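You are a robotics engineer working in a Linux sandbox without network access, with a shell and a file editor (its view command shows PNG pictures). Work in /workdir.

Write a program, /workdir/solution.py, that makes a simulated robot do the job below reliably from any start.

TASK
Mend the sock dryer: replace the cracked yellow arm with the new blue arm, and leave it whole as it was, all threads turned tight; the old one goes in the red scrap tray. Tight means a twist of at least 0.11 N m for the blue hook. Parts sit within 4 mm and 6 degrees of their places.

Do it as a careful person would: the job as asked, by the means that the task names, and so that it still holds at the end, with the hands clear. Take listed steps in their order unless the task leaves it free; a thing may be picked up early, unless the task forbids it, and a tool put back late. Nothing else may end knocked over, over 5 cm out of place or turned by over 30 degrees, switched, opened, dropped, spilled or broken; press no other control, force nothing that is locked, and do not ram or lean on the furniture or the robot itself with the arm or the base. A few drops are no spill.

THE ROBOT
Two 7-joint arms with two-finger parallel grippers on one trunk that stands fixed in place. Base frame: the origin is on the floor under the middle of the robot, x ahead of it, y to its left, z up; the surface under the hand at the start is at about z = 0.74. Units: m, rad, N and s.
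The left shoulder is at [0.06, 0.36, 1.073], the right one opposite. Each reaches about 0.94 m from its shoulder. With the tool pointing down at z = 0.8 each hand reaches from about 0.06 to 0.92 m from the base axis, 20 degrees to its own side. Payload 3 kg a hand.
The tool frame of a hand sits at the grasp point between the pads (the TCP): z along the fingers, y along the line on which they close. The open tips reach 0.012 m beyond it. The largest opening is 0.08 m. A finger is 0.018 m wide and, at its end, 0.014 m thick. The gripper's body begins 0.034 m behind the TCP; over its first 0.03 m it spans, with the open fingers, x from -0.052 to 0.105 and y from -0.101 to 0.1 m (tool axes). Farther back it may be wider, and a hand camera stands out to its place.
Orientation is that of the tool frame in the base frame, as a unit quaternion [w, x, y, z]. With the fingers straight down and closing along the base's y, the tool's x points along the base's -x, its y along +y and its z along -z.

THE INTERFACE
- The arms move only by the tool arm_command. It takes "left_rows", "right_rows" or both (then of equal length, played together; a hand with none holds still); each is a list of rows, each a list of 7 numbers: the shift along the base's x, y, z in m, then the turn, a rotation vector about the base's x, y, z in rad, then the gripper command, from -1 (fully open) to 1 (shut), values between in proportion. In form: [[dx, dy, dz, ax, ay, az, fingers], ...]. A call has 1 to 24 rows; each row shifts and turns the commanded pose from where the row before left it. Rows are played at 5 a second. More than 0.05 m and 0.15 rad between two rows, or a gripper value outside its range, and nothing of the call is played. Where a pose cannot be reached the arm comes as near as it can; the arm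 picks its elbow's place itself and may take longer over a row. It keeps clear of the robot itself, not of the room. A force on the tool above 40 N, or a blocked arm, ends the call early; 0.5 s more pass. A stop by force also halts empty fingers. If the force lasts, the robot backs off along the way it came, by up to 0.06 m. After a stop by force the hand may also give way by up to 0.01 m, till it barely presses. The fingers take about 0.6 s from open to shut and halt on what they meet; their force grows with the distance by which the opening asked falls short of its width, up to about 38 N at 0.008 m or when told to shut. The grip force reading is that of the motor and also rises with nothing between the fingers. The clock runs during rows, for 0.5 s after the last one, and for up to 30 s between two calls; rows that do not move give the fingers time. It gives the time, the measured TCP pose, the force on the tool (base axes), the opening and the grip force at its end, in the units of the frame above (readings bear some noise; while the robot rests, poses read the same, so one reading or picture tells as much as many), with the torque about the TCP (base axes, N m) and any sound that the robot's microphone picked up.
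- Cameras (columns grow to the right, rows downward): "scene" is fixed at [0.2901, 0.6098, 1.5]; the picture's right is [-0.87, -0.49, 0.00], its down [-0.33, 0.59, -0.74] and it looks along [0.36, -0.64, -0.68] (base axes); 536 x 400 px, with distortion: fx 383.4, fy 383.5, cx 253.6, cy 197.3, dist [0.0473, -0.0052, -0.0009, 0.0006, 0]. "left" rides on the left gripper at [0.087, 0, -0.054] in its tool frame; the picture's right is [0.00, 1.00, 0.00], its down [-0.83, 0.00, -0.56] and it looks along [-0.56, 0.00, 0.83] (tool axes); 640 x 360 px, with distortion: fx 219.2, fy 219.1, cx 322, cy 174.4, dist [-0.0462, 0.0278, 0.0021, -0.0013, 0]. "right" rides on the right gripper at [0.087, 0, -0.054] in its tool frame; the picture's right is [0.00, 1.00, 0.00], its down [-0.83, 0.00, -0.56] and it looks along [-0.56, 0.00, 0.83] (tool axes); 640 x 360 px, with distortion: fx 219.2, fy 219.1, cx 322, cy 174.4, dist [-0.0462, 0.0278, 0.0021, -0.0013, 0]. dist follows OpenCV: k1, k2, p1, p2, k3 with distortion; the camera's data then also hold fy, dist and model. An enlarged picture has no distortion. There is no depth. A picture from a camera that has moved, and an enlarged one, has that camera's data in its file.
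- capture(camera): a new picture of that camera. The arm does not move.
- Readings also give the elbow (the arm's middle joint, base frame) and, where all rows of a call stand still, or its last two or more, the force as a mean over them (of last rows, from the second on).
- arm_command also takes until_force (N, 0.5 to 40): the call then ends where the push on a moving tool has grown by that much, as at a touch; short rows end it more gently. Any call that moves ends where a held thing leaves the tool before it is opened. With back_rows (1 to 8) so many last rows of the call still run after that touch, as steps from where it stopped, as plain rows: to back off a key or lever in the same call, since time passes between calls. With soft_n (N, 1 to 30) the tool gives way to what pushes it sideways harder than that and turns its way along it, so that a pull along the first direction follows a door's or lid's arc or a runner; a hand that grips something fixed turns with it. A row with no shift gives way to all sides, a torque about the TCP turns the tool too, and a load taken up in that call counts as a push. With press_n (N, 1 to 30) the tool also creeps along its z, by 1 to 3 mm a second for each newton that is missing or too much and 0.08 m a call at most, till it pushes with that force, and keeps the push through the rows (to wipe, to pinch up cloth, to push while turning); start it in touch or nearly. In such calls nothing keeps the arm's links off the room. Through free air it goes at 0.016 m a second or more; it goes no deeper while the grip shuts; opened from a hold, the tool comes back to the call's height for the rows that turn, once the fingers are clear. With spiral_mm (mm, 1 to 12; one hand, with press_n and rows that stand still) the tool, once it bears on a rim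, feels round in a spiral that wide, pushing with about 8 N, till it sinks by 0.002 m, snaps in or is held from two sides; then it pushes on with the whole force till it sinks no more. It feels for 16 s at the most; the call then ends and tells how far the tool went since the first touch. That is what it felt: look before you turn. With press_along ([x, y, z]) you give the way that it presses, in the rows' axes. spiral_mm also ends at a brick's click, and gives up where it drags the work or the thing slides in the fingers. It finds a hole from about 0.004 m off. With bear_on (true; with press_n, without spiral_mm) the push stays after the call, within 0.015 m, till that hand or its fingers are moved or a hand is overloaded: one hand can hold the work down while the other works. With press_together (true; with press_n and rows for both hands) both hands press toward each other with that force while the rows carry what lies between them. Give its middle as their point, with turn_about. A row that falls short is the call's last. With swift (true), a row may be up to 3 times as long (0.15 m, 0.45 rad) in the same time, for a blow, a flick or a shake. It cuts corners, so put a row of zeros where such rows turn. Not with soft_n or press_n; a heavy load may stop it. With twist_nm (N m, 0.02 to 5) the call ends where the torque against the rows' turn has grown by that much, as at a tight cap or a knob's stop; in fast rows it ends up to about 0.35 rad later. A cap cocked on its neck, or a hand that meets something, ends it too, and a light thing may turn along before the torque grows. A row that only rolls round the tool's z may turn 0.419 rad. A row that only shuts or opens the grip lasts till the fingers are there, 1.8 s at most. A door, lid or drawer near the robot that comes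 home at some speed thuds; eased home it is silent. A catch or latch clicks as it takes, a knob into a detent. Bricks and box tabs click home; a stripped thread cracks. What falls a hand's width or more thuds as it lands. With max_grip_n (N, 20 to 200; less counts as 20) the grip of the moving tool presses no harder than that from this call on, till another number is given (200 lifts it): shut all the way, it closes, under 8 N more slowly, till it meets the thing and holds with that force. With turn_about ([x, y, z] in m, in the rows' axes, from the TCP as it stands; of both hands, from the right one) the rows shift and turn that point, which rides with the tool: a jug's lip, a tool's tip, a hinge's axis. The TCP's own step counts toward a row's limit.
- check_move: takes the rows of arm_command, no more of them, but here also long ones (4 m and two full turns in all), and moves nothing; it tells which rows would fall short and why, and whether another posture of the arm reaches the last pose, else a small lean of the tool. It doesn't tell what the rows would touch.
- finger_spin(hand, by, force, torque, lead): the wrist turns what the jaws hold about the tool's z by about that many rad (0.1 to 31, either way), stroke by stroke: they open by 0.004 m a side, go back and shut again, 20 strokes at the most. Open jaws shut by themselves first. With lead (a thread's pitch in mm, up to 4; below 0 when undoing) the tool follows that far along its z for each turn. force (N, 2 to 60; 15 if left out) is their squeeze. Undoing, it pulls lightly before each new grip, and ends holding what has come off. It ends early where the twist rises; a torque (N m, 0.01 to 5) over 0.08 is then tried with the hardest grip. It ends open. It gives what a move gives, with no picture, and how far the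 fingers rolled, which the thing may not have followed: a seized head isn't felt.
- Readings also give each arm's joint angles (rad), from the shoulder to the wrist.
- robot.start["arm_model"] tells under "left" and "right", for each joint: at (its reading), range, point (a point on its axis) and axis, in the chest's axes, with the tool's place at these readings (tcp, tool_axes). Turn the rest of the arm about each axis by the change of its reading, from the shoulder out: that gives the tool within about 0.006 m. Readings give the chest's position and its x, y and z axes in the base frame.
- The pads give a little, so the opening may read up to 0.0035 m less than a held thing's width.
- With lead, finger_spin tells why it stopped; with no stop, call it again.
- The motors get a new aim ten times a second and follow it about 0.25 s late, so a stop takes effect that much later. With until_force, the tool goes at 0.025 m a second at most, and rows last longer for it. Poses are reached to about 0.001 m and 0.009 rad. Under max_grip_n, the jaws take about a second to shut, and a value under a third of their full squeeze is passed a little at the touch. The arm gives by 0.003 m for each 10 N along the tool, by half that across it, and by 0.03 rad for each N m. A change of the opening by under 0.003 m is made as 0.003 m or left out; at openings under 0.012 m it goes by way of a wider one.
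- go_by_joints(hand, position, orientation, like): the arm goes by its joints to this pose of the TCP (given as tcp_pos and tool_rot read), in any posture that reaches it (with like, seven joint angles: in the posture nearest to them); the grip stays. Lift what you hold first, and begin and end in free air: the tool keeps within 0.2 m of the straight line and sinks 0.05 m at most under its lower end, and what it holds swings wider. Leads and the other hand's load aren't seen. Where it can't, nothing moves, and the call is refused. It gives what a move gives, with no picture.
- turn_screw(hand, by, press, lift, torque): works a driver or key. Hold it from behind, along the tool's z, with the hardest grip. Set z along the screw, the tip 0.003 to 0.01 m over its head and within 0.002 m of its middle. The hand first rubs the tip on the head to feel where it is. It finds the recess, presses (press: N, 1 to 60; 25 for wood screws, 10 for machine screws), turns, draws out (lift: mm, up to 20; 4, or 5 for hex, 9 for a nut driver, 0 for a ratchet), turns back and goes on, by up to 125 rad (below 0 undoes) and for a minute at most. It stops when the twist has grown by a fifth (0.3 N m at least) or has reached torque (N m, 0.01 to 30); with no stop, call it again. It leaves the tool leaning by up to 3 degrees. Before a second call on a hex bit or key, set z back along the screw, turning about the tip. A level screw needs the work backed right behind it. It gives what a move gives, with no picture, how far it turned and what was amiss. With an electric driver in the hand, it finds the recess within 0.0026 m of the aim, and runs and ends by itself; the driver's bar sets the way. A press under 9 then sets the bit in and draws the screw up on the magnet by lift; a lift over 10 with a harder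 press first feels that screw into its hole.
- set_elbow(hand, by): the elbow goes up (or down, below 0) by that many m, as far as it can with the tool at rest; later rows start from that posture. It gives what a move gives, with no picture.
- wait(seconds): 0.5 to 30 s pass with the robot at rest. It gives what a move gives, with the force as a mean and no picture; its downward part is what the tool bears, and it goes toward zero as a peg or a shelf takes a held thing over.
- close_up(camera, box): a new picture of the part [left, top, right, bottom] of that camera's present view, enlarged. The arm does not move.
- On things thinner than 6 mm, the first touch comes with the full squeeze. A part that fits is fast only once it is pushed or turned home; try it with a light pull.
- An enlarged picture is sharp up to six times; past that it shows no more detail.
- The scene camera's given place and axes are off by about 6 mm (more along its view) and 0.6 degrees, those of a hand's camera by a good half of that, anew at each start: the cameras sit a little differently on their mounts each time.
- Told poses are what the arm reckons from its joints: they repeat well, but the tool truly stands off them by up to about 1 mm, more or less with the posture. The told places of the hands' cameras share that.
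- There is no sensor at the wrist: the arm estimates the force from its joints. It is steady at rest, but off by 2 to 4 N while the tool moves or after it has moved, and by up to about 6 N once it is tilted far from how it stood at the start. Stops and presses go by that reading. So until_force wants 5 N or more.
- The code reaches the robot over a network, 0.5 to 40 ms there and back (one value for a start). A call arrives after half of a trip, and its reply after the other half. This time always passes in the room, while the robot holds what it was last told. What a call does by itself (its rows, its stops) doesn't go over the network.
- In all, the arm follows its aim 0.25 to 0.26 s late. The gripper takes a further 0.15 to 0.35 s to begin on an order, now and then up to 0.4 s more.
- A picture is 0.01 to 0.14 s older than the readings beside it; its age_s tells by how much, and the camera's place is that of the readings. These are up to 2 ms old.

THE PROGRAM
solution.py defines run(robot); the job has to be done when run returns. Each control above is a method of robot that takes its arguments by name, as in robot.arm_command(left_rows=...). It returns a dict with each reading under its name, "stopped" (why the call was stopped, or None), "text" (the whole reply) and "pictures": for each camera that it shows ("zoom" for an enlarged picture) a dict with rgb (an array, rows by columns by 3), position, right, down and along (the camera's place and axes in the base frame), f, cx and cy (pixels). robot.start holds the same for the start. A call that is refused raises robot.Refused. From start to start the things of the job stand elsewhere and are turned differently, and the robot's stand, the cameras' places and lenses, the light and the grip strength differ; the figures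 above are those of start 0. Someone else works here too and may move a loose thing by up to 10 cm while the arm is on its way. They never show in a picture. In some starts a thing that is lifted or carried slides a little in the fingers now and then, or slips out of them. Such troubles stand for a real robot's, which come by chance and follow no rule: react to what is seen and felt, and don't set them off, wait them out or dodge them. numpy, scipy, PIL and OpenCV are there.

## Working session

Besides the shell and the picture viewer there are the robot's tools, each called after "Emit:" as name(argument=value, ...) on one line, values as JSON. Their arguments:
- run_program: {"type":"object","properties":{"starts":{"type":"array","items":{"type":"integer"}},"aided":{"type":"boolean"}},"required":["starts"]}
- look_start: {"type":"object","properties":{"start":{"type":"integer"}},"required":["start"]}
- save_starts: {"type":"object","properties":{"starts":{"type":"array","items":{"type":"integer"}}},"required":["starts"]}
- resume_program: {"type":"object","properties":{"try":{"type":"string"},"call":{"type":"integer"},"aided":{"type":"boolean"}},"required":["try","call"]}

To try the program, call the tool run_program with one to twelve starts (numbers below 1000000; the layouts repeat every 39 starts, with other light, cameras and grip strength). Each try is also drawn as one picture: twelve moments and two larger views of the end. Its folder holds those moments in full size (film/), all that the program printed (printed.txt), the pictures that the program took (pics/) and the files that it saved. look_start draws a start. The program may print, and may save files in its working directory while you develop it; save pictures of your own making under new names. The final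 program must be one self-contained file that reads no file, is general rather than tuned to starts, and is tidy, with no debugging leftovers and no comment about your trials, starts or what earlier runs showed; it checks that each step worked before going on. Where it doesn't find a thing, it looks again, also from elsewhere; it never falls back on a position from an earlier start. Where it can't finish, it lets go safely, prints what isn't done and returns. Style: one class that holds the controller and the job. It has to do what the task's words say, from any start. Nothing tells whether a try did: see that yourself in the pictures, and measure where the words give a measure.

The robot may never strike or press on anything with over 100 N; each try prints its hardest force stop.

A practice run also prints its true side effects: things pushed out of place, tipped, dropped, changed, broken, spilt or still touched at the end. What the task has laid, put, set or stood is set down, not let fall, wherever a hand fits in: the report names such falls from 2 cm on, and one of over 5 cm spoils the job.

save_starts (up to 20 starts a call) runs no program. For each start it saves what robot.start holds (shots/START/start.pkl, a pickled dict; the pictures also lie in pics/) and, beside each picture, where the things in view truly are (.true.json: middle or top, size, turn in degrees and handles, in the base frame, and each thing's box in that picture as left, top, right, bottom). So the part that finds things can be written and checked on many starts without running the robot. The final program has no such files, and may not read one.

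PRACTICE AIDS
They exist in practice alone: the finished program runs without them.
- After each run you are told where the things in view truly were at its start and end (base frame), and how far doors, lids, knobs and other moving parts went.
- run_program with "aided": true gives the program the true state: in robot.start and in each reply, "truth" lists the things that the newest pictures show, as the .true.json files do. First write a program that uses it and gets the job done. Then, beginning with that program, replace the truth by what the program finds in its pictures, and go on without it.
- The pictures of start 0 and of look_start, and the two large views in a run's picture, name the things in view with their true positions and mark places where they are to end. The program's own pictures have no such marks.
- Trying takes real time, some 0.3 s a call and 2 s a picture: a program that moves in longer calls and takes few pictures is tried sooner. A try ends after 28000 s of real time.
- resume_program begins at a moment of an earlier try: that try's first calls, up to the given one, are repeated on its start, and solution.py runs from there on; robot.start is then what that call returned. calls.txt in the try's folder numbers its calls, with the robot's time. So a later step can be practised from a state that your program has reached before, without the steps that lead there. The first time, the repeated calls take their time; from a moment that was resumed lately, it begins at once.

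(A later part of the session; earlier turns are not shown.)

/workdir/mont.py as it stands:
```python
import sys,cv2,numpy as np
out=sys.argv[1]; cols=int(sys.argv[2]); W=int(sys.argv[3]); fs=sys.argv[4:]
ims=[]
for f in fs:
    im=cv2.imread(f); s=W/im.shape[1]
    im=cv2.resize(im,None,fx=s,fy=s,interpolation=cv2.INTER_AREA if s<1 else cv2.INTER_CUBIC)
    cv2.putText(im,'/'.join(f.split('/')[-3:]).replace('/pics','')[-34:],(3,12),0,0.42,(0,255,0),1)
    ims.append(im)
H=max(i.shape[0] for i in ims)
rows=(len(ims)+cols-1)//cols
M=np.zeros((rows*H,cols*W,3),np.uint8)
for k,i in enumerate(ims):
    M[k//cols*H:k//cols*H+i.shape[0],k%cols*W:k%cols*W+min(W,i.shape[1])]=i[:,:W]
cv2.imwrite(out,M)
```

```bash
cd /workdir && W=170 ./lg.sh 035_start21 | tail -50; cat lg.sh
```

```text
 881.6 #544 STOP stopped in row 6 (right hand): the held thing left the tool; the commanded pose is now the
 883.1 #544 ! feel RuntimeError('the lid slipped out of the right hand')
 883.1 #544 ! fetch RuntimeError('the lid slipped out of the right hand')
 883.1 #544 ! fit_lid RuntimeError('the lid slipped out of the right hand')
 883.1 #544 > locate(right, lid)
 883.1 #544 > hunt(right, lid, [ 0.5203 -0.2016 0.7638])
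 891.8 #548 TRUTH hub lid [0.52, -0.201, 0.749] -117.0 0
 891.8 #548 TRUTH cracked yellow arm [0.604, -0.166, 0.786] -61.0 87
 896.5 #552 < recognise() = ([520.2 -201.0 739.2 | -0.5 0.6 -0.1], 1.0000) 
 896.5 #552 < hunt = ([520.2 -201.0 739.2 | -0.5 0.6 -0.1], 1.0000) 
 896.5 #552 < is_fitted() = False 
 896.5 #552 > fit_lid(lid)
 896.5 #552 > fetch(lid, f, right)
 896.5 #552 < choose_grip() = (right, ([0.0 0.0 19.5 | 90.0 0.0 180.0], 0.0320)) 
 896.5 #552 > pick_up(right, lid, ([0.0 0.0 19.5 | 90.0 0.0 180.0], 0.0320))
 906.8 #556 < examine() = ([520.3 -201.2 739.8 | 157.8 -0.2 0.3], 0.9892) 
 908.3 #558 < settle(right) = None tcp [520.6 -201.0 789.5 | 67.6 0.2 0.3] F[-2.0, 0.1, -0.1] M[-0.14, -0.33, -0.16] op 0.0536
 910.8 #559 < feel(right) = 0.0006 tcp [520.9 -201.0 759.2 | 67.6 0.2 0.3] F[-1.3, 0.9, 0.9] M[-0.15, -0.17, -0.3] op 0.0536
 915.6 #562 < feel(right, 15) = 0.0006 tcp [520.8 -200.6 773.8 | 68.1 0.2 0.3] F[0.5, 2.5, -1.1] M[-0.3, -0.07, -0.38] op 0.0302
 915.6 #562 < fetch = right 
 915.6 #562 > line_up(right, 0.0430)
 921.6 #565 TRUTH hub lid [0.68, -0.05, 0.89] -125.0 0
 921.6 #565 < examine() = ([680.2 -49.7 880.7 | 150.0 -0.1 0.1], 0.8636) 
 921.6 #565 grip change(tool frame) [-0.3 0.0 0.4 | 0.0 -0.0 0.0] now [680.2 -49.7 880.7 | 150.0 -0.1 0.1]
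 922.4 #567 TRUTH hub lid [0.68, -0.049, 0.884] -124.0 0
 922.4 #567 < measure_dryer() = [680.4 -49.4 820.0 | 149.9 -0.0 0.0] 
 926.8 #573 < settle(right, [0.0001 0. 0.0197]) = None tcp [680.6 -49.7 882.6 | 60.0 0.1 0.1] F[-0.1, -1.1, -0.8] M[0.24, -0.14, -0.44] op 0.0302
 926.8 #573 > let_down(right)
 926.8 #574 STOP stopped in row 14 (right hand): the force on the tool changed by as much as was asked; the
 930.2 #575 STOP stopped in row 1 (right hand): the force on the tool changed by as much as was asked; the 
 931.3 #575 < feel(right, 6) = 0.0036 tcp [680.6 -49.7 840.3 | 60.0 0.4 -0.0] F[-0.9, 0.9, 2.0] M[-0.09, -0.07, -0.22] op 0.0302
 934.3 #577 < let_go(right) = None tcp [680.2 -49.0 890.1 | 60.0 0.4 -0.0] F[-0.1, -0.6, -1.5] M[0.16, 0.05, -0.22] op 0.0462
 934.3 #577 > locate(right, lid)
 937.2 #580 TRUTH hub lid [0.68, -0.05, 0.83] -124.0 0
 937.2 #580 TRUTH cracked yellow arm [0.604, -0.165, 0.786] -61.0 87
 937.2 #580 < glance() = ([679.9 -49.6 820.7 | 150.0 0.0 0.4], 0.9474) 
 937.2 #581 < examine() = ([679.7 -49.1 821.0 | 150.0 -0.2 0.1], 0.9890) 
 937.2 #581 < is_fitted() = True 
 937.2 #581 > locate(right, hook)
 938.8 #583 < glance() = ([616.5 -106.1 760.2 | 136.9 -10.7 -101.7], 0.6731) 
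 938.8 #583 < is_fitted() = False 
 938.8 #583 > fit_hook(hook)
 938.8 #583 > fetch(hook, f, right)
 938.8 #583 < choose_grip() = None 
 938.8 #583 > rake_out(hook)
 938.8 #583 ! rake_out KeyError('old arm')
 938.8 #583 ! fetch KeyError('old arm')
 938.8 #583 ! fit_hook KeyError('old arm')
 938.8 #583 > withdraw()
 941.5 #584 cpu 70.715595494
#!/bin/bash
# lg.sh run [from-pattern] : compact log
f=$(ls -d runs/$1*| head -1)/log.txt
sed -n "/${2:-survey}/,\$p" $f | grep -v '^ *[0-9.]* #[0-9]* *\. ' | grep -v 'stops so far' | sed -e 's/  */ /g' -e 's/(\(right\|left\), \[[^]]*\]/(\1/' | cut -c1-${W:-170}
```

```bash
cd /workdir && W=190 ./lg.sh 035_start21 | grep -v 'settle\|STOP\|TEXT\|turn_hook\|is_fast\|regrip' | sed -n 1,175p | grep -n '' | sed -n 25,175p | cut -c1-150
```

```text
25: 46.2 #40 < fetch = right 
26: 46.2 #40 > unscrew(right)
27: 177.4 #107 < feel(right, 15) = 0.0005 tcp [690.0 -52.9 940.9 | 161.8 -0.2 -0.1] F[0.5, 0.7, -0.3] M[0.04, -0.15, -0.09] op 0.0078
28: 177.4 #107 > put_aside(right, right)
29: 177.4 #107 < free_place() = [525.0 -267.8 739.0 | 60.0 0.0 0.0] 
30: 181.0 #108 DROP hook row 4/23 at [-35.9 -47.3 111.7 | 138.6 0.0 -0.1] hub [ 0.68 -0.05]
31: 181.0 #108 ! put_aside RuntimeError('the hook slipped out of the right hand')
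32: 181.0 #108 ! take_off RuntimeError('the hook slipped out of the right hand')
33: 181.0 #108 > locate(right, hook)
34: 181.0 #108 > hunt(right, hook, [ 0.6439 -0.097 0.8927])
35: 188.5 #112 TRUTH blue arm [0.68, -0.145, 0.784] -90.0 1
36: 188.5 #112 TRUTH blue arm [0.762, -0.097, 0.784] -30.0 1
37: 188.5 #112 TRUTH blue arm [0.762, -0.003, 0.784] 30.0 1
38: 188.5 #112 TRUTH blue arm [0.68, 0.044, 0.784] 90.0 1
39: 188.5 #112 TRUTH blue arm [0.598, -0.097, 0.784] -150.0 1
40: 188.5 #112 TRUTH blue hook [0.603, -0.136, 0.75] -39.0 99
41: 188.5 #112 TRUTH cracked yellow arm [0.598, -0.003, 0.784] 150.0 1
42: 193.2 #116 < recognise() = ([628.8 -103.9 759.2 | 142.5 -10.7 -101.7], 0.7645) 
43: 193.2 #116 < hunt = ([628.8 -103.9 759.2 | 142.5 -10.7 -101.7], 0.7645) 
44: 193.2 #116 > locate(right, lid)
45: 201.2 #118 < glance() = ([680.1 -49.2 820.1 | 150.0 -0.0 0.0], 0.9474) 
46: 201.2 #118 > take_off(lid)
47: 201.2 #118 > fetch(lid, f, right)
48: 201.2 #118 < choose_grip() = (right, ([0.0 0.0 19.5 | 112.5 0.0 180.0], 0.0320)) 
49: 201.2 #118 > pick_up(right, lid, ([0.0 0.0 19.5 | 112.5 0.0 180.0], 0.0320))
50: 210.4 #124 < feel(right) = 0.0005 tcp [680.0 -49.4 839.0 | 82.5 0.1 -0.2] F[0.1, 0.6, 1.7] M[0.09, -0.11, -0.25] op 0.054
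51: 216.6 #127 < feel(right, 15) = 0.0003 tcp [679.8 -49.8 883.9 | 82.4 0.2 0.1] F[-0.2, 0.3, -0.9] M[-0.11, -0.11, -0.29] op 0.0307
52: 216.6 #127 < fetch = right 
53: 216.6 #127 > put_aside(right, right)
54: 216.6 #127 < free_place() = [530.0 -267.8 739.0 | 150.0 0.0 0.0] 
55: 221.4 #128 DROP lid row 11/22 at [-90.6 -132.5 106.4 | 150.0 0.1 -0.0] hub [ 0.68 -0.05]
56: 221.4 #128 ! put_aside RuntimeError('the lid slipped out of the right hand')
57: 221.4 #128 ! take_off RuntimeError('the lid slipped out of the right hand')
58: 221.4 #128 > locate(right, lid)
59: 221.4 #128 > hunt(right, lid, [ 0.5892 -0.1821 0.8544])
60: 228.7 #132 TRUTH hub lid [0.614, -0.168, 0.756] -93.0 11
61: 228.7 #132 TRUTH blue hook [0.601, -0.132, 0.751] -32.0 99
62: 233.5 #136 < recognise() = ([614.2 -165.9 742.9 | -1.3 0.2 0.3], 0.6963) 
63: 233.5 #136 < hunt = ([614.2 -165.9 742.9 | -1.3 0.2 0.3], 0.6963) 
64: 233.5 #136 > locate(right, old arm)
65: 240.6 #138 < glance() = ([666.0 -41.9 820.4 | 150.2 1.5 -0.1], 0.6164) 
66: 240.6 #138 > locate(right, tray)
67: 243.2 #140 < glance() = ([673.7 283.5 740.0 | 0.1 0.1 0.0], 0.4561) 
68: 245.5 #142 < glance() = ([681.0 280.1 739.9 | -0.1 0.1 0.1], 0.6216) 
69: 245.5 #142 < is_scrapped() = False 
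70: 245.5 #142 > scrap(old arm)
71: 245.5 #142 > fetch(old arm, f, left)
72: 245.5 #142 < choose_grip() = (left, ([114.0 0.0 -7.0 | -0.0 0.0 180.0], 0.0100)) 
73: 249.8 #143 > pick_up(left, old arm, ([114.0 0.0 -7.0 | -0.0 0.0 180.0], 0.0100))
74: 255.3 #147 < examine() = ([664.4 -41.8 820.7 | 149.9 1.4 -0.0], 0.9209) 
75: 262.3 #154 < feel(left) = 0.0008 tcp [565.4 15.2 810.3 | -30.1 -1.2 0.1] F[-0.9, -0.5, -1.6] M[0.04, -0.08, 0.14] op 0.0321
76: 268.7 #157 < feel(left, 15) = 0.0008 tcp [564.9 14.9 855.7 | -30.2 -1.2 0.1] F[-1.3, -0.2, -2.0] M[0.02, -0.02, 0.0] op 0.0099
77: 268.7 #157 < fetch = left 
78: 274.6 #160 TRUTH cracked yellow arm [0.677, 0.236, 0.836] -180.0 24
79: 274.6 #160 < examine() = ([762.0 236.2 834.8 | -179.6 -24.7 0.2], 0.9000) 
80: 274.6 #160 grip change(tool frame) [-0.8 -0.2 -1.6 | -0.1 1.2 0.3] now [762.0 236.2 834.8 | -179.6 -24.7 0.2]
81: 274.6 #161 < glance() = ([676.6 290.8 741.1 | -0.0 0.3 0.5], 0.8624) 
82: 275.6 #163 TRUTH cracked yellow arm [0.671, 0.245, 0.836] 180.0 23
83: 275.6 #163 < examine() = ([756.1 245.1 836.3 | 179.8 -23.5 0.2], 0.9208) 
84: 275.6 #163 grip change(tool frame) [-0.1 0.4 0.3 | 0.0 0.1 0.0] now [756.1 245.1 836.3 | 179.8 -23.5 0.2]
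85: 275.6 #164 < glance() = ([676.2 291.0 740.8 | -0.1 0.2 0.6], 0.8268) 
86: 275.6 #164 > put_down(left)
87: 281.9 #168 < feel(left, 5) = 0.0075 tcp [647.8 245.4 814.0 | -0.0 22.4 0.5] F[-1.8, -0.3, 2.1] M[-0.02, -0.27, 0.01] op 0.0099
88: 290.2 #171 < tip_over(left) = None tcp [648.4 311.6 838.6 | -0.3 -0.2 0.0] F[-1.0, -0.8, -1.7] M[0.2, -0.16, -0.01] op 0.028
89: 290.2 #171 > locate(left, old arm)
90: 292.7 #174 TRUTH cracked yellow arm [0.672, 0.257, 0.749] 178.0 90
91: 292.7 #174 < glance() = ([749.5 288.9 749.1 | 178.1 0.1 90.0], 0.7273) 
92: 292.7 #174 > locate(left, tray)
93: 293.6 #176 < glance() = ([674.0 289.8 742.4 | -0.1 0.3 0.3], 0.7455) 
94: 293.6 #176 < is_scrapped() = True 
95: 293.6 #176 > locate(right, new arm)
96: 298.8 #179 < glance() = ([592.8 -380.1 831.9 | 0.2 -0.1 -0.2], 0.9153) 
97: 298.8 #179 < is_fitted() = False 
98: 298.8 #179 > fit_arm(new arm)
99: 298.8 #179 > fetch(new arm, f, right)
100: 298.8 #179 < choose_grip() = (right, ([77.0 0.0 -7.0 | -0.0 0.0 180.0], 0.0100)) 
101: 298.8 #179 > pick_up(right, new arm, ([77.0 0.0 -7.0 | -0.0 0.0 180.0], 0.0100))
102: 307.3 #183 < examine() = ([594.5 -379.5 831.5 | 0.0 -0.2 -0.2], 0.9536) 
103: 312.8 #188 < feel(right) = 0.0008 tcp [671.6 -379.3 824.0 | 179.7 0.1 0.1] F[-0.5, 0.3, 1.1] M[-0.18, -0.13, -0.19] op 0.0315
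104: 319.1 #191 < feel(right, 15) = 0.0012 tcp [671.6 -379.1 870.2 | -179.8 0.1 0.1] F[0.9, -0.1, -0.4] M[-0.22, 0.0, -0.23] op 0.0099
105: 319.1 #191 < fetch = right 
106: 319.1 #191 > find_socket(right)
107: 319.1 #191 > line_up(right, 0.0440)
108: 328.0 #195 TRUTH blue arm [0.595, 0.0, 0.846] 150.0 0
109: 328.0 #195 < examine() = ([663.3 -40.0 879.2 | 150.0 -0.3 0.1], 0.9364) 
110: 328.0 #195 grip change(tool frame) [-0.2 -0.0 1.2 | -0.1 0.4 -0.0] now [663.3 -40.0 879.2 | 150.0 -0.3 0.1]
111: 328.8 #197 TRUTH blue arm [0.595, -0.001, 0.843] 150.0 1
112: 328.8 #197 < measure_dryer() = [681.1 -50.5 820.0 | 149.9 -0.0 0.0] 
113: 336.0 #204 < feel(right, 5, 0.0015) = 0.0007 tcp [597.9 -2.7 845.9 | -30.0 -0.1 -0.1] F[-0.6, 1.2, 0.9] M[-0.12, -0.24, -0.22] op 0.0099
114: 336.0 #205 TRUTH blue arm [0.596, -0.002, 0.819] 150.0 0
115: 336.0 #205 < examine() = ([664.8 -41.7 852.0 | 150.0 -0.2 0.1], 0.9604) 
116: 336.0 #205 grip change(tool frame) [-0.1 -0.3 0.2 | 0.0 -0.1 -0.0] now [664.8 -41.7 852.0 | 150.0 -0.2 0.1]
117: 341.1 #207 < feel(right, 5, 0.0005) = 0.0031 tcp [599.8 -3.2 845.8 | -30.0 -0.1 -0.1] F[-2.1, 2.1, 2.3] M[-0.23, -0.32, -0.15] op 0.0099
118: 341.1 #207 > let_down(right)
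119: 343.9 #208 < feel(right, 6) = 0.0016 tcp [599.4 -3.3 812.4 | -30.2 -0.4 -0.0] F[-2.2, 0.3, 4.6] M[-0.08, -0.3, -0.15] op 0.0099
120: 347.3 #210 < let_go(right) = None tcp [599.5 -4.0 861.0 | -30.2 -0.4 -0.0] F[-0.5, 0.0, -0.7] M[0.09, -0.33, -0.14] op 0.026
121: 347.3 #210 > locate(right, new arm)
122: 351.6 #213 TRUTH blue arm [0.598, -0.003, 0.785] 150.0 1
123: 351.6 #213 < glance() = ([665.4 -41.4 818.8 | 150.6 0.1 -0.0], 0.8947) 
124: 351.6 #214 < examine() = ([664.5 -42.0 821.9 | 149.7 1.7 -0.5], 0.8282) 
125: 351.6 #214 < is_fitted() = True 
126: 351.6 #214 > locate(right, lid)
127: 353.5 #216 < glance() = ([615.9 -166.2 739.2 | 150.0 -0.3 -0.2], 0.7576) 
128: 353.5 #216 < is_fitted() = False 
129: 353.5 #216 > fit_lid(lid)
130: 353.5 #216 > fetch(lid, f, right)
131: 353.5 #216 < choose_grip() = None 
132: 353.5 #216 > rake_out(lid)
133: 353.5 #216 < choose_grip() = (left, ([110.0 7.0 -6.0 | 0.0 0.0 90.0], 0.0120)) 
134: 353.5 #216 < plan_stroke() = ([677.3 -281.9 818.0 | 105.0 0.0 0.0], [617.9 -341.3 818.0 | 105.0 0.0 0.0], [561.6 -191.7 739.3 | 143.3 -0.3 -0.2])
135: 353.5 #216 > locate(left, old arm)
136: 362.1 #219 < glance() = ([748.9 287.5 750.4 | 177.7 0.2 90.0], 0.7727) 
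137: 362.1 #219 > fetch(old arm, f, right)
138: 362.1 #219 < choose_grip() = (left, ([110.0 7.0 -6.0 | 0.0 0.0 90.0], 0.0120)) 
139: 362.1 #219 > pick_up(left, old arm, ([110.0 7.0 -6.0 | 0.0 0.0 90.0], 0.0120))
140: 366.7 #223 < examine() = ([750.6 288.7 749.7 | 178.1 0.4 90.1], 0.8225) 
141: 372.2 #228 < feel(left) = 0.0004 tcp [640.7 286.4 756.2 | -2.2 -0.3 0.1] F[-1.5, 0.8, 2.1] M[-0.1, -0.21, 0.28] op 0.034
142: 377.0 #231 < feel(left, 15) = 0.0011 tcp [640.3 286.2 770.4 | -2.2 -0.3 0.0] F[-1.8, 0.3, 0.7] M[0.11, -0.06, 0.01] op 0.0108
143: 377.0 #231 > hand_over(left, f)
144: 377.0 #232 TRUTH cracked yellow arm [0.671, 0.256, 0.763] 178.0 90
145: 377.0 #232 TRUTH red scrap tray [0.681, 0.291, 0.755] -90.0 0
146: 377.0 #232 < examine() = ([750.7 288.2 762.8 | 178.0 0.1 90.3], 0.7919) 
147: 377.0 #232 grip change(tool frame) [-0.8 -0.0 0.5 | -0.1 0.3 0.3] now [750.7 288.2 762.8 | 178.0 0.1 90.3]
148: 377.0 #232 < hand_over = False 
149: 377.0 #232 > put_aside(left, right)
150: 377.0 #232 < free_place() = [510.0 147.2 739.0 | 120.0 0.0 0.0] 
151: 382.3 #235 TRUTH cracked yellow arm [0.51, 0.146, 0.804] 120.0 90
152: 382.3 #235 < examine() = ([579.8 95.6 804.3 | 120.0 0.4 90.0], 0.7387) 
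153: 382.3 #235 grip change(tool frame) [-0.6 0.1 0.1 | 0.0 -0.3 0.2] now [579.8 95.6 804.3 | 120.0 0.4 90.0]
154: 382.3 #236 > put_down(left)
155: 390.3 #240 < feel(left, 5) = 0.0089 tcp [518.0 189.3 752.7 | -60.3 -0.2 0.3] F[-0.9, 1.2, 0.7] M[-0.12, 0.06, -0.04] op 0.0108
156: 393.1 #242 < let_go(left) = None tcp [518.4 189.9 802.3 | -60.3 0.2 0.4] F[-0.5, -0.1, -2.1] M[0.17, 0.06, 0.03] op 0.0267
157: 393.1 #242 > locate(right, old arm)
158: 400.8 #246 TRUTH cracked yellow arm [0.51, 0.148, 0.745] 120.0 90
159: 400.8 #246 < glance() = ([576.8 96.3 745.4 | 119.7 0.3 90.2], 0.7333) 
160: 400.8 #246 < choose_grip() = (left, ([144.0 7.0 -55.0 | 90.0 -90.0 0.0], 0.0090)) 
161: 404.7 #247 > pick_up(left, old arm, ([144.0 7.0 -55.0 | 90.0 -90.0 0.0], 0.0090))
162: 411.9 #251 TRUTH cracked yellow arm [0.526, 0.084, 0.745] 118.0 90
163: 411.9 #251 < examine() = ([575.5 94.6 744.9 | 119.4 0.3 90.2], 0.1211) 
164: 411.9 #251 ! pick_up RuntimeError('the old arm is not where it was')
165: 411.9 #251 ! fetch RuntimeError('the old arm is not where it was')
166: 411.9 #251 > locate(left, old arm)
167: 417.6 #254 < glance() = ([595.8 33.9 745.3 | 119.7 0.5 90.2], 0.5132) 
168: 417.6 #254 > locate(left, tray)
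169: 419.2 #256 < glance() = ([675.2 290.6 742.0 | -0.1 0.2 0.1], 0.7477) 
170: 419.2 #256 < is_scrapped() = False 
171: 419.2 #256 > scrap(old arm)
172: 419.2 #256 > fetch(old arm, f, left)
173: 419.2 #256 < choose_grip() = (left, ([110.0 7.0 -6.0 | 0.0 0.0 90.0], 0.0120)) 
174: 419.2 #256 > pick_up(left, old arm, ([110.0 7.0 -6.0 | 0.0 0.0 90.0], 0.0120))
175: 424.1 #260 < examine() = ([593.6 30.5 745.4 | 118.0 0.8 90.3], 0.8112) 
```

```bash
cd /workdir && W=190 ./lg.sh 035_start21 | grep -v 'settle\|STOP\|TEXT\|turn_hook\|is_fast\|regrip\|feel\|grip change\|let_go' | sed -n 160,330p | cut -c1-140 | grep -v "> fetch\|< fetch\|< hunt" | head -130
```

```text
 454.6 #282 TRUTH cracked yellow arm [0.675, 0.29, 0.749] 180.0 90
 454.6 #282 TRUTH red scrap tray [0.682, 0.292, 0.755] -90.0 0
 454.6 #282 < glance() = ([753.0 324.3 750.1 | 180.0 0.2 89.9], 0.7191) 
 454.6 #282 > locate(left, tray)
 454.6 #283 < glance() = ([676.4 292.7 740.8 | 0.1 0.4 -0.3], 0.6937) 
 454.6 #283 < is_scrapped() = True 
 454.6 #283 > locate(right, lid)
 460.6 #286 < glance() = ([616.6 -165.4 739.2 | 150.0 -0.4 -0.3], 0.8182) 
 460.6 #286 < choose_grip() = None 
 460.6 #286 > rake_out(lid)
 460.6 #286 < choose_grip() = (left, ([144.0 7.0 -55.0 | 90.0 -90.0 0.0], 0.0090)) 
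 460.6 #286 < plan_stroke() = ([677.3 -281.9 818.0 | 105.0 0.0 0.0], [617.9 -341.3 818.0 | 105.0 0.0 0.0], [561.3 -192.0 739.3 | 146.0 -0.4 
 460.6 #286 > locate(left, old arm)
 470.3 #289 < glance() = ([752.5 324.4 750.6 | -180.0 0.3 89.9], 0.7386) 
 470.3 #289 < choose_grip() = (left, ([144.0 7.0 -55.0 | 90.0 -90.0 0.0], 0.0090)) 
 470.3 #289 > pick_up(left, old arm, ([144.0 7.0 -55.0 | 90.0 -90.0 0.0], 0.0090))
 477.4 #293 < examine() = ([752.6 325.5 750.7 | -179.7 0.6 89.9], 0.5381) 
 485.3 #298 > hand_over(left, f)
 485.3 #299 TRUTH cracked yellow arm [0.676, 0.291, 0.764] -180.0 90
 485.3 #299 TRUTH red scrap tray [0.683, 0.292, 0.755] -90.0 0
 485.3 #299 < examine() = ([753.3 325.6 764.3 | -179.5 0.5 90.2], 0.6642) 
 494.8 #303 TRUTH cracked yellow arm [0.54, 0.014, 0.975] 0.0 28
 494.8 #303 < examine() = ([462.6 -2.0 1005.5 | -0.1 0.3 27.9], 0.7407) 
 499.6 #304 > pick_up(right, old arm, ([77.0 0.0 -7.0 | -0.0 0.0 180.0], 0.0100))
 501.9 #307 < examine() = ([461.3 -2.4 1005.2 | 0.5 0.1 27.7], 0.8814) 
 515.8 #319 < hand_over = True 
 518.4 #320 > draw_rake(right, lid)
 518.4 #320 < plan_stroke() = ([667.3 -281.9 818.0 | 105.0 0.0 0.0], [640.9 -345.6 818.0 | 105.0 0.0 0.0], [582.8 -202.8 739.3 | 139.5 -0.4 
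 532.4 #324 TRUTH cracked yellow arm [0.647, -0.205, 0.884] 105.0 0
 532.4 #324 < examine() = ([666.9 -281.7 918.2 | 104.9 -0.3 0.0], 0.9123) 
 552.1 #333 < draw_rake = True 
 552.1 #333 > locate(right, lid)
 556.7 #336 TRUTH hub lid [0.585, -0.186, 0.755] -118.0 9
 556.7 #336 TRUTH blue hook [0.593, -0.136, 0.75] -39.0 99
 556.7 #336 TRUTH cracked yellow arm [0.532, -0.219, 0.962] -164.0 2
 556.7 #336 < glance() = ([579.9 -200.7 739.3 | 139.5 -0.4 -0.3], 0.0667) 
 560.1 #339 TRUTH cracked yellow arm [0.527, -0.289, 1.011] -123.0 2
 560.1 #339 < glance() = ([578.3 -199.5 739.3 | 139.5 -0.4 -0.3], 0.0667) 
 564.6 #342 TRUTH cracked yellow arm [0.488, -0.162, 1.012] 156.0 2
 564.6 #342 < glance() = ([598.4 -151.5 739.3 | 139.6 -0.4 -0.3], 0.2667) 
 564.6 #342 > hunt(right, lid, [ 0.5828 -0.2028 0.7483])
 567.4 #345 TRUTH cracked yellow arm [0.474, -0.127, 0.983] 145.0 2
 571.4 #348 TRUTH cracked yellow arm [0.599, -0.198, 0.981] -163.0 3
 575.5 #351 TRUTH cracked yellow arm [0.534, -0.327, 0.981] -112.0 2
 575.5 #351 < recognise() = ([891.1 -185.8 759.6 | 0.8 0.1 180.0], 0.2778) 
 575.5 #351 > hunt(right, lid, [ 0.5799 -0.0496 0.82 ])
 586.7 #355 TRUTH cracked yellow arm [0.455, -0.003, 0.982] 159.0 2
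 590.6 #358 TRUTH cracked yellow arm [0.594, -0.041, 0.982] -149.0 3
 594.5 #361 TRUTH cracked yellow arm [0.562, -0.182, 0.982] -97.0 2
 594.5 #361 < recognise() = ([584.0 -185.6 751.7 | -2.5 0.0 0.4], 0.6625) 
 594.5 #361 < choose_grip() = None 
 594.5 #361 > draw_rake(right, lid)
 594.5 #361 < plan_stroke() = ([640.0 -326.8 818.0 | 90.0 0.0 0.0], [526.0 -326.8 818.0 | 90.0 0.0 0.0], [486.0 -200.5 751.7 | 157.8 -0.2 -0
 609.3 #365 TRUTH cracked yellow arm [0.641, -0.247, 0.884] 90.0 1
 609.3 #365 < examine() = ([640.4 -325.8 917.7 | 89.9 -0.8 -0.1], 0.8142) 
 633.0 #377 < draw_rake = True 
 633.0 #377 > locate(right, lid)
 638.3 #380 TRUTH hub lid [0.52, -0.202, 0.749] -119.0 0
 638.3 #380 TRUTH blue hook [0.589, -0.135, 0.75] -46.0 100
 638.3 #380 TRUTH cracked yellow arm [0.436, -0.22, 0.961] -160.0 2
 638.3 #380 < glance() = ([486.0 -200.5 751.7 | 157.8 -0.2 -0.3], 0.0000) 
 641.6 #383 TRUTH cracked yellow arm [0.435, -0.291, 1.012] -119.0 2
 641.6 #383 < glance() = ([486.0 -200.5 751.7 | 157.8 -0.2 -0.3], 0.0000) 
 646.0 #386 TRUTH cracked yellow arm [0.389, -0.166, 1.012] 160.0 2
 646.0 #386 < glance() = ([486.3 -199.6 751.7 | 157.8 -0.2 -0.3], 0.0667) 
 646.0 #386 > hunt(right, lid, [ 0.4861 -0.2005 0.7607])
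 648.9 #389 TRUTH cracked yellow arm [0.373, -0.132, 0.981] 149.0 2
 652.8 #392 TRUTH cracked yellow arm [0.501, -0.195, 0.981] -160.0 2
 656.7 #395 TRUTH cracked yellow arm [0.445, -0.328, 0.982] -108.0 2
 656.7 #395 < recognise() = ([519.1 -202.7 740.2 | 0.7 0.1 -0.0], 0.4044) 
 656.7 #395 > hunt(right, lid, [ 0.5799 -0.0496 0.82 ])
 668.2 #399 TRUTH cracked yellow arm [0.456, -0.003, 0.982] 159.0 2
 672.1 #402 TRUTH cracked yellow arm [0.594, -0.042, 0.981] -149.0 2
 676.0 #405 TRUTH cracked yellow arm [0.562, -0.182, 0.981] -97.0 2
 676.0 #405 < recognise() = ([519.1 -201.4 738.2 | 1.0 0.2 0.1], 0.5595) 
 676.0 #405 < choose_grip() = (right, ([0.0 0.0 19.5 | 90.0 0.0 180.0], 0.0320)) 
 676.0 #405 > scrap(old arm)
 676.0 #405 > hand_over(right, f)
 676.0 #406 < examine() = ([572.3 -102.2 1012.2 | -97.1 -2.4 -0.2], 0.9204) 
 676.0 #406 < hand_over = False 
 676.0 #406 > put_aside(right, left)
 684.4 #409 TRUTH cracked yellow arm [0.409, -0.186, 1.041] -154.0 2
 688.7 #412 TRUTH cracked yellow arm [0.581, -0.228, 1.042] -119.0 2
 693.8 #415 TRUTH cracked yellow arm [0.478, -0.022, 1.042] 172.0 2
 693.8 #415 ! free_place RuntimeError('there is no free place on the table')
 693.8 #415 ! put_aside RuntimeError('there is no free place on the table')
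 693.8 #415 ! fetch RuntimeError('there is no free place on the table')
 693.8 #415 ! scrap RuntimeError('there is no free place on the table')
 693.8 #415 > scrap(old arm)
 693.8 #415 > hand_over(right, f)
 693.8 #416 < examine() = ([557.3 -32.7 1072.5 | 172.3 -2.4 -0.2], 0.9558) 
 693.8 #416 < hand_over = False 
 693.8 #416 > put_aside(right, left)
 698.2 #419 TRUTH cracked yellow arm [0.409, -0.185, 1.042] -153.0 2
 702.7 #422 TRUTH cracked yellow arm [0.581, -0.228, 1.041] -119.0 2
 707.8 #425 TRUTH cracked yellow arm [0.479, -0.023, 1.041] 172.0 2
 707.8 #425 ! free_place RuntimeError('there is no free place on the table')
 707.8 #425 ! put_aside RuntimeError('there is no free place on the table')
 707.8 #425 ! fetch RuntimeError('there is no free place on the table')
 707.8 #425 ! scrap RuntimeError('there is no free place on the table')
 707.8 #425 > scrap(old arm)
 707.8 #425 > hand_over(right, f)
 707.8 #426 < examine() = ([558.0 -33.6 1071.9 | 172.0 -2.8 0.1], 0.9820) 
 707.8 #426 < hand_over = False 
 707.8 #426 > put_aside(right, left)
 712.2 #429 TRUTH cracked yellow arm [0.408, -0.186, 1.041] -153.0 2
 716.7 #432 TRUTH cracked yellow arm [0.581, -0.228, 1.042] -119.0 2
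 721.9 #435 TRUTH cracked yellow arm [0.479, -0.022, 1.041] 172.0 2
 721.9 #435 ! free_place RuntimeError('there is no free place on the table')
 721.9 #435 ! put_aside RuntimeError('there is no free place on the table')
 721.9 #435 ! fetch RuntimeError('there is no free place on the table')
 721.9 #435 ! scrap RuntimeError('there is no free place on the table')
 721.9 #435 > scrap(old arm)
 721.9 #435 > hand_over(right, f)
 721.9 #436 < examine() = ([558.1 -33.2 1071.4 | 172.1 -2.9 0.1], 0.9459) 
 721.9 #436 < hand_over = False 
 721.9 #436 > put_aside(right, left)
 726.5 #439 TRUTH cracked yellow arm [0.409, -0.185, 1.042] -154.0 2
 731.0 #442 TRUTH cracked yellow arm [0.581, -0.228, 1.042] -119.0 2
 736.1 #445 TRUTH cracked yellow arm [0.478, -0.023, 1.042] 172.0 2
 736.1 #445 ! free_place RuntimeError('there is no free place on the table')
 736.1 #445 ! put_aside RuntimeError('there is no free place on the table')
 736.1 #445 ! fetch RuntimeError('there is no free place on the table')
 736.1 #445 ! scrap RuntimeError('there is no free place on the table')
 736.1 #445 > scrap(old arm)
 736.1 #445 > hand_over(right, f)
 736.1 #446 < examine() = ([557.2 -33.8 1072.8 | 171.9 -2.4 -0.2], 0.9640) 
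 736.1 #446 < hand_over = False 
 736.1 #446 > put_aside(right, left)
 740.5 #449 TRUTH cracked yellow arm [0.409, -0.185, 1.042] -154.0 2
```

```bash
cd /workdir && ls runs/035_start21/pics | grep png | awk -F_ '$1>=330 && $1<=406' | tr '\n' ' '; ls runs/035_start21/pics | grep png | tail -70 | tr '\n' ' '
```

```text
330_left.png 334_zoom.png 340_zoom.png 345_zoom.png 349_zoom.png 367_zoom.png 380_right.png 383_right.png 386_right.png 389_right.png 392_right.png 395_right.png 400_right.png 403_right.png 406_right.png 389_right.png 392_right.png 395_right.png 400_right.png 403_right.png 406_right.png 410_zoom.png 426_right.png 429_right.png 432_right.png 435_right.png 439_right.png 442_right.png 446_right.png 449_right.png 452_right.png 453_zoom.png 456_right.png 460_right.png 463_right.png 464_zoom.png 467_right.png 470_right.png 473_right.png 474_zoom.png 477_right.png 480_right.png 483_right.png 484_zoom.png 488_right.png 491_right.png 494_right.png 495_zoom.png 498_right.png 501_right.png 504_right.png 505_zoom.png 508_right.png 511_right.png 515_right.png 516_zoom.png 519_right.png 522_right.png 525_right.png 528_right.png 531_right.png 534_right.png 537_right.png 540_right.png 543_right.png 548_right.png 551_right.png 554_right.png 558_zoom.png 571_right.png 574_right.png 578_right.png 581_right.png 584_right.png 587_right.png 591_zoom.png 600_right.png 602_right.png 604_right.png 609_zoom.png 618_zoom.png 620_zoom.png 633_right.png 634_zoom.png 636_right.png 
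```

```bash
cd /workdir && python mont.py /tmp/m.png 3 426 runs/035_start21/pics/{380,383,386,389,392,395,426,429,432,435,439,442}_right.png
```

```text
(no output)
```

View /tmp/m.png

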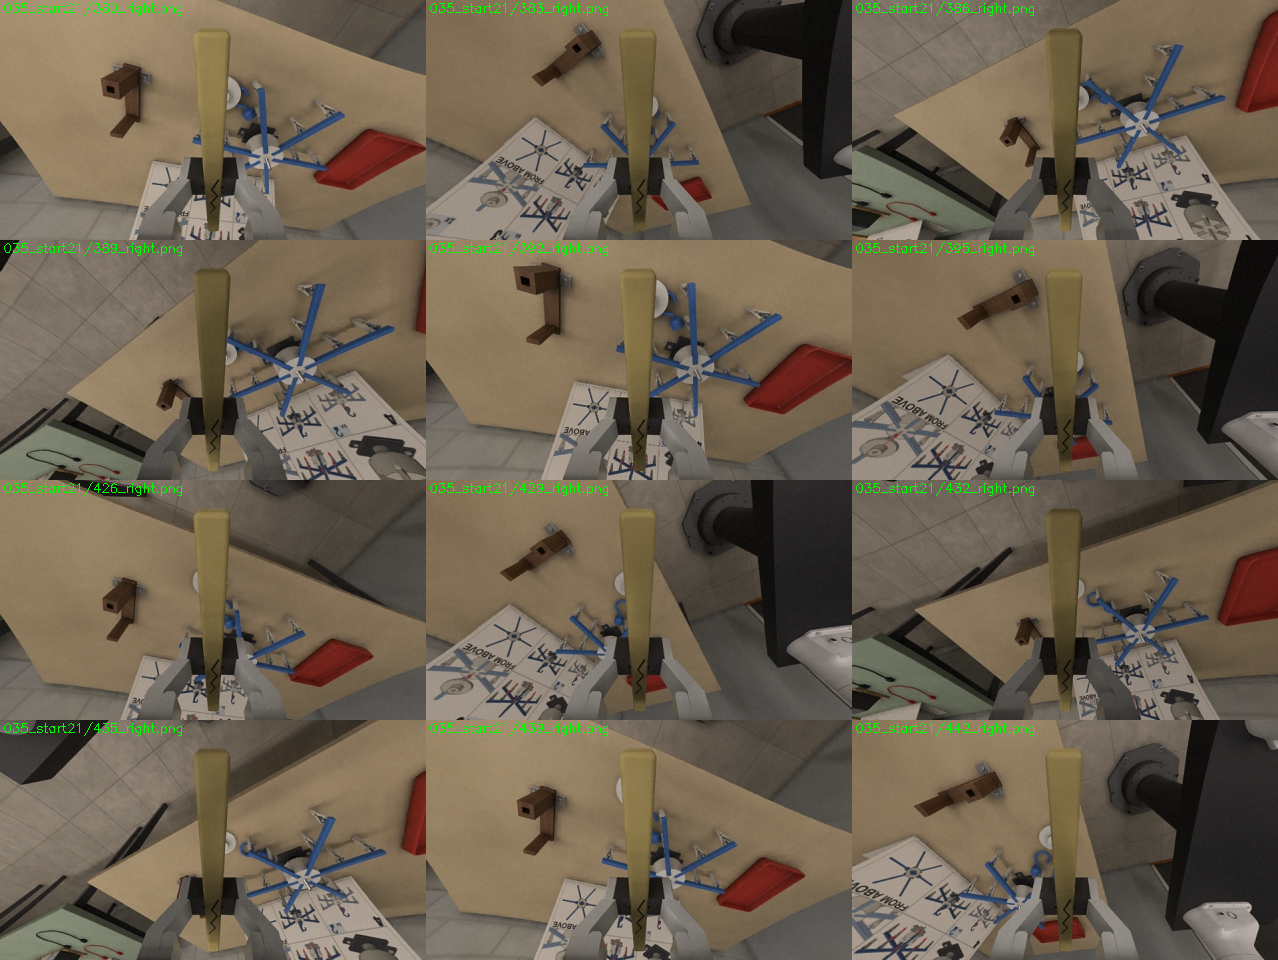

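```bash
cd /workdir && ls; for r in 035_start0 035_start15; do echo == $r; W=150 ./lg.sh $r | grep 'DROP\|TRUTH hub lid\|TRUTH blue hook\|choose_grip\|! \|hand_over\|grip change' | grep -v '! fetch\|! take_off\|! fit_' | head -48; done
```

```text
base.py
dd.sh
dev.py
dev.sh
dr.py
drop.py
e1.py
e10.py
e2.py
e3.py
e4.py
e5.py
e6.py
e7.py
e8.py
e9.py
ed.py
final.sh
lg.sh
m.png
m1.py
m2.png
m2.py
mk.sh
mont.py
mounts.pkl
off.py
pics
py
runs
shots
solution.py
src
start0
t1.py
t2.py
t3.py
t4.py
tab.py
vis0.py
== 035_start0
 6.8 #4 TRUTH hub lid [0.68, -0.05, 0.83] -90.0 0
 6.8 #4 TRUTH blue hook [0.68, -0.05, 0.882] -90.0 0
 32.2 #28 < choose_grip() = (right, ([-11.0 0.0 75.0 | 180.0 0.0 180.0], 0.0080)) 
 178.4 #103 DROP hook row 13/23 at [-103.5 -145.4 81.6 | 92.8 -0.1 0.2] hub [ 0.68 -0.05]
 178.4 #103 ! put_aside RuntimeError('the hook slipped out of the right hand')
 185.8 #107 TRUTH blue hook [0.587, -0.183, 0.783] -80.0 0
 199.0 #113 < choose_grip() = (right, ([0.0 0.0 19.5 | 112.5 0.0 180.0], 0.0320)) 
 219.0 #123 DROP lid row 9/21 at [-82.9 -111.1 109.9 | 134.1 0.0 -0.2] hub [ 0.68 -0.05]
 219.0 #123 ! put_aside RuntimeError('the lid slipped out of the right hand')
 242.8 #137 < choose_grip() = (left, ([114.0 0.0 -7.0 | -0.0 0.0 180.0], 0.0100)) 
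 268.8 #151 grip change(tool frame) [-1.0 -0.1 0.4 | -0.2 0.9 0.0] now [758.4 236.4 835.0 | -179.8 -24.4 -0.4]
 269.9 #154 grip change(tool frame) [-0.2 0.1 0.3 | 0.1 0.2 0.0] now [755.8 246.6 837.4 | 179.9 -23.7 0.3]
 294.7 #171 < choose_grip() = (right, ([77.0 0.0 -7.0 | -0.0 0.0 180.0], 0.0100)) 
 321.9 #184 grip change(tool frame) [-0.6 0.1 1.5 | -0.1 0.6 0.0] now [664.1 -41.3 881.2 | 150.2 -0.4 -0.1]
 329.6 #194 grip change(tool frame) [0.3 -0.5 -0.1 | 0.0 -0.0 -0.0] now [663.0 -40.4 854.3 | 149.7 -0.0 0.3]
 344.3 #204 < choose_grip() = None 
 344.3 #204 < choose_grip() = (right, ([-11.0 0.0 75.0 | 180.0 0.0 180.0], 0.0080)) 
 344.3 #204 < choose_grip() = (left, ([110.0 7.0 -6.0 | 0.0 0.0 90.0], 0.0120)) 
 360.5 #217 < choose_grip() = (left, ([0.0 0.0 9.0 | -90.0 55.6 0.0], 0.0300)) 
 388.8 #233 > hand_over(left, f)
 388.8 #234 grip change(tool frame) [-0.2 0.1 0.7 | -0.1 0.2 0.1] now [614.6 -228.8 769.9 | 74.3 -5.8 99.7]
 398.9 #239 grip change(tool frame) [0.0 0.0 -0.0 | 0.0 0.0 -0.0] now [550.1 66.6 965.6 | -0.0 0.1 61.7]
 404.2 #243 ! pick_up RuntimeError('the hook is not where it was')
 404.2 #243 ! hand_over RuntimeError('the hook is not where it was')
 422.4 #253 ! free_place RuntimeError('there is no free place on the table')
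 422.4 #253 ! put_aside RuntimeError('there is no free place on the table')
 436.7 #262 ! free_place RuntimeError('there is no free place on the table')
 436.7 #262 ! put_aside RuntimeError('there is no free place on the table')
 451.1 #271 ! free_place RuntimeError('there is no free place on the table')
 451.1 #271 ! put_aside RuntimeError('there is no free place on the table')
 465.6 #280 ! free_place RuntimeError('there is no free place on the table')
 465.6 #280 ! put_aside RuntimeError('there is no free place on the table')
 480.1 #289 ! free_place RuntimeError('there is no free place on the table')
 480.1 #289 ! put_aside RuntimeError('there is no free place on the table')
 494.6 #298 ! free_place RuntimeError('there is no free place on the table')
 494.6 #298 ! put_aside RuntimeError('there is no free place on the table')
 509.1 #307 ! free_place RuntimeError('there is no free place on the table')
 509.1 #307 ! put_aside RuntimeError('there is no free place on the table')
 509.1 #307 ! rake_out RuntimeError('too much went wrong with the hook')
 518.7 #312 < choose_grip() = (right, ([-21.2 -8.8 1.0 | -157.5 -28.6 0.0], 0.0740)) 
 534.7 #322 ! pick_up RuntimeError('the fingers missed the lid')
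 539.4 #325 TRUTH hub lid [0.584, -0.16, 0.749] 82.0 180
 539.4 #325 TRUTH blue hook [0.347, 0.36, 1.039] -81.0 151
 539.4 #325 < choose_grip() = None 
 539.4 #325 ! rake_out KeyError('hook')
 547.6 #329 TRUTH blue hook [0.444, 0.106, 1.039] -114.0 151
 552.6 #332 TRUTH blue hook [0.497, -0.053, 1.039] -80.0 150
 558.1 #335 TRUTH blue hook [0.611, 0.119, 1.039] -149.0 150
== 035_start15
 5.8 #4 TRUTH hub lid [0.68, -0.15, 0.83] -90.0 0
 5.8 #4 TRUTH blue hook [0.68, -0.15, 0.882] -90.0 0
 30.8 #28 < choose_grip() = (right, ([-11.0 0.0 75.0 | 180.0 0.0 180.0], 0.0080)) 
 179.9 #107 DROP hook row 8/23 at [-67.7 -86.3 106.7 | 101.3 -0.0 -0.1] hub [ 0.68 -0.151]
 179.9 #107 ! put_aside RuntimeError('the hook slipped out of the right hand')
 186.8 #111 TRUTH blue hook [0.621, -0.226, 0.783] -72.0 0
 199.7 #117 < choose_grip() = (right, ([0.0 0.0 19.5 | 90.0 0.0 180.0], 0.0320)) 
 221.2 #131 DROP lid row 5/22 at [-44.1 -64.4 122.1 | 132.7 -0.2 -0.1] hub [ 0.68 -0.151]
 221.2 #131 ! put_aside RuntimeError('the lid slipped out of the right hand')
 227.5 #135 TRUTH hub lid [0.637, -0.321, 0.749] -119.0 180
 241.9 #143 < choose_grip() = (left, ([114.0 0.0 -7.0 | -0.0 0.0 180.0], 0.0100)) 
 268.4 #157 grip change(tool frame) [-0.5 -0.2 -0.3 | -0.0 0.9 0.0] now [761.2 141.7 837.6 | -179.9 -24.1 -0.3]
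 293.7 #174 < choose_grip() = (right, ([77.0 0.0 -7.0 | -0.0 0.0 180.0], 0.0100)) 
 324.7 #192 grip change(tool frame) [-1.2 -0.2 1.4 | -0.0 0.4 0.0] now [664.3 -141.1 881.3 | 149.9 -0.4 0.0]
 332.6 #202 grip change(tool frame) [-0.0 0.0 -0.1 | 0.0 -0.2 0.0] now [664.7 -141.4 853.1 | 149.8 0.5 0.4]
 350.6 #214 < choose_grip() = (right, ([-21.2 8.8 1.0 | 157.5 -28.6 0.0], 0.0740)) 
 368.5 #228 > hand_over(right, f)
 368.5 #229 TRUTH hub lid [0.637, -0.321, 0.764] -119.0 180
 368.5 #230 grip change(tool frame) [0.0 0.0 -0.0 | -0.0 0.0 -0.0] now [636.7 -321.2 773.2 | 1.1 0.1 -179.9]
 378.5 #234 TRUTH hub lid [0.541, -0.008, 1.0] -149.0 62
 378.5 #234 grip change(tool frame) [2.7 0.2 -1.9 | 0.0 -7.4 -0.1] now [541.0 -23.0 997.8 | 163.5 66.8 72.5]
 384.1 #238 ! pick_up RuntimeError('the lid is not where it was')
 384.1 #238 ! hand_over RuntimeError('the lid is not where it was')
 387.4 #239 > hand_over(right, f)
 387.4 #240 grip change(tool frame) [-0.1 0.2 -0.1 | -0.1 0.0 0.1] now [540.5 -23.2 998.0 | 163.4 66.8 72.4]
 388.2 #242 TRUTH hub lid [0.54, -0.004, 0.999] -146.0 58
 388.2 #242 grip change(tool frame) [1.2 0.1 -1.1 | 0.0 0.3 -0.1] now [540.1 -19.6 997.7 | 156.2 65.1 64.1]
 393.6 #246 TRUTH hub lid [0.54, -0.004, 0.999] -146.0 59
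 393.6 #246 ! pick_up RuntimeError('the lid is not where it was')
 393.6 #246 ! hand_over RuntimeError('the lid is not where it was')
 396.9 #247 > hand_over(right, f)
 396.9 #248 grip change(tool frame) [0.8 0.0 -0.5 | 0.0 0.1 -0.0] now [540.2 -19.9 998.3 | 155.9 65.0 63.8]
 397.7 #250 TRUTH hub lid [0.54, -0.003, 0.996] -146.0 58
 397.7 #250 grip change(tool frame) [0.0 -0.1 0.5 | 0.0 -0.1 -0.1] now [539.8 -19.0 995.9 | 155.2 65.3 63.0]
 403.1 #254 ! pick_up RuntimeError('the lid is not where it was')
 403.1 #254 ! hand_over RuntimeError('the lid is not where it was')
 406.3 #255 > hand_over(right, f)
 406.3 #256 TRUTH hub lid [0.54, -0.003, 0.997] -146.0 58
 406.3 #256 grip change(tool frame) [-0.7 0.1 0.2 | -0.0 -0.1 -0.0] now [540.3 -18.8 995.4 | 155.3 65.3 63.2]
 407.2 #258 TRUTH hub lid [0.54, -0.003, 0.998] -146.0 59
 407.2 #258 grip change(tool frame) [0.3 0.0 -0.1 | 0.0 0.1 0.0] now [540.5 -18.9 996.6 | 155.9 65.7 63.7]
 412.5 #262 TRUTH hub lid [0.54, -0.004, 0.997] -146.0 59
 412.5 #262 ! pick_up RuntimeError('the lid is not where it was')
 412.5 #262 ! hand_over RuntimeError('the lid is not where it was')
 415.8 #263 > hand_over(right, f)
 415.8 #264 TRUTH hub lid [0.54, -0.003, 0.997] -146.0 59
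 415.8 #264 grip change(tool frame) [0.0 0.1 -0.2 | 0.0 0.2 -0.0] now [540.4 -19.4 996.7 | 155.7 65.7 63.6]
 416.6 #266 TRUTH hub lid [0.54, -0.004, 0.996] -146.0 59
```

```bash
cd /workdir && sed -n 208,218p runs/035_start15/calls.txt | cut -c1-150; head -3 runs/035_start15/calls.txt | cut -c1-200; W=170 ./lg.sh 035_start15 | grep -n 'mount\|#21[0-9] ' ; echo; W=170 ./lg.sh 035_start0 | grep '#2[1-4][0-9] ' | grep -v 'STOP\|settle' | head -50
```

```text
208 344.5 s arm_command
209 346.1 s arm_command
210 348.6 s arm_command
211 348.6 s capture
212 348.8 s close_up
213 350.6 s go_by_joints
214 350.6 s capture
215 352.9 s arm_command
216 355.2 s arm_command
217 356.9 s arm_command
218 356.9 s close_up
1 2.1 s arm_command
2 4.7 s go_by_joints
3 5.8 s arm_command
14: 13.4 #13 mount left [2.5 1.8 4.0 | -0.3 0.1 0.0] dryer [680.7 -150.6 821.5 | 150.1 0.0 -0.0]
16: 28.2 #26 mount right [-2.1 0.9 1.3 | -0.5 -0.1 -0.1] dryer [680.2 -150.5 820.7 | 150.0 0.0 0.0]
154: 348.6 #211 TRUTH blue arm [0.598, -0.103, 0.785] 150.0 1
155: 348.6 #211 < glance() = ([666.1 -141.6 819.8 | 150.1 0.8 0.3], 0.8421) 
156: 348.6 #212 < examine() = ([665.5 -142.3 822.5 | 149.7 1.7 -0.2], 0.8564) 
157: 348.6 #212 < is_fitted() = True 
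158: 348.6 #212 > locate(right, lid)
159: 350.6 #214 < glance() = ([637.3 -321.9 757.8 | -6.2 0.9 -179.7], 0.9697) 
160: 350.6 #214 < is_fitted() = False 
161: 350.6 #214 > fit_lid(lid)
162: 350.6 #214 > fetch(lid, f, right)
163: 350.6 #214 < choose_grip() = (right, ([-21.2 8.8 1.0 | 157.5 -28.6 0.0], 0.0740)) 
164: 350.6 #214 > pick_up(right, lid, ([-21.2 8.8 1.0 | 157.5 -28.6 0.0], 0.0740))
165: 356.9 #218 < examine() = ([636.2 -320.9 758.1 | 1.1 0.1 -179.9], 0.9833) 

 352.9 #210 < glance() = ([626.4 -234.5 740.9 | 150.2 0.0 -0.3], 0.3182) 
 352.9 #210 > hunt(right, hook, [ 0.5871 -0.1832 0.783 ])
 360.5 #217 < recognise() = ([613.9 -229.0 757.2 | 75.2 -0.8 99.5], 0.7718) 
 360.5 #217 < hunt = ([613.9 -229.0 757.2 | 75.2 -0.8 99.5], 0.7718) 
 360.5 #217 > fetch(hook, f, right)
 360.5 #217 < choose_grip() = (left, ([0.0 0.0 9.0 | -90.0 55.6 0.0], 0.0300)) 
 369.0 #218 > pick_up(left, hook, ([0.0 0.0 9.0 | -90.0 55.6 0.0], 0.0300))
 376.0 #222 < examine() = ([613.3 -229.0 757.1 | 74.7 -5.6 99.4], 0.8604) 
 384.0 #230 < feel(left) = 0.0028 tcp [621.5 -231.4 758.4 | -18.4 -24.9 6.0] F[-0.4, 1.9, 3.6] M[-0.21, 0.24, -0.16] op 0.0518
 388.8 #233 < feel(left, 15) = 0.0024 tcp [622.1 -231.1 770.4 | -18.4 -24.5 6.5] F[1.4, 0.0, -2.0] M[-0.21, 0.21, -0.15] op 0.0291
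 388.8 #233 > hand_over(left, f)
 388.8 #234 < examine() = ([614.6 -228.8 769.9 | 74.3 -5.8 99.7], 0.9895) 
 388.8 #234 grip change(tool frame) [-0.2 0.1 0.7 | -0.1 0.2 0.1] now [614.6 -228.8 769.9 | 74.3 -5.8 99.7]
 398.9 #238 < examine() = ([550.3 59.2 974.5 | -0.0 0.0 66.6], 0.3478) 
 398.9 #239 < examine() = ([550.7 56.3 977.0 | 0.1 0.2 68.2], 0.3667) 
 398.9 #239 grip change(tool frame) [0.0 0.0 -0.0 | 0.0 0.0 -0.0] now [550.1 66.6 965.6 | -0.0 0.1 61.7]
 401.6 #240 > pick_up(right, hook, ([-11.0 0.0 75.0 | 180.0 0.0 180.0], 0.0080))
 404.2 #243 < examine() = ([551.2 66.1 965.4 | -0.8 0.1 61.7], 0.0730) 
 404.2 #243 ! pick_up RuntimeError('the hook is not where it was')
 404.2 #243 ! hand_over RuntimeError('the hook is not where it was')
 404.2 #243 ! fetch RuntimeError('the hook is not where it was')
 404.2 #243 > take_off(hook)
 404.2 #243 > fetch(hook, f, right)
 407.0 #244 < fetch = left 
 407.0 #244 > put_aside(left, right)
```

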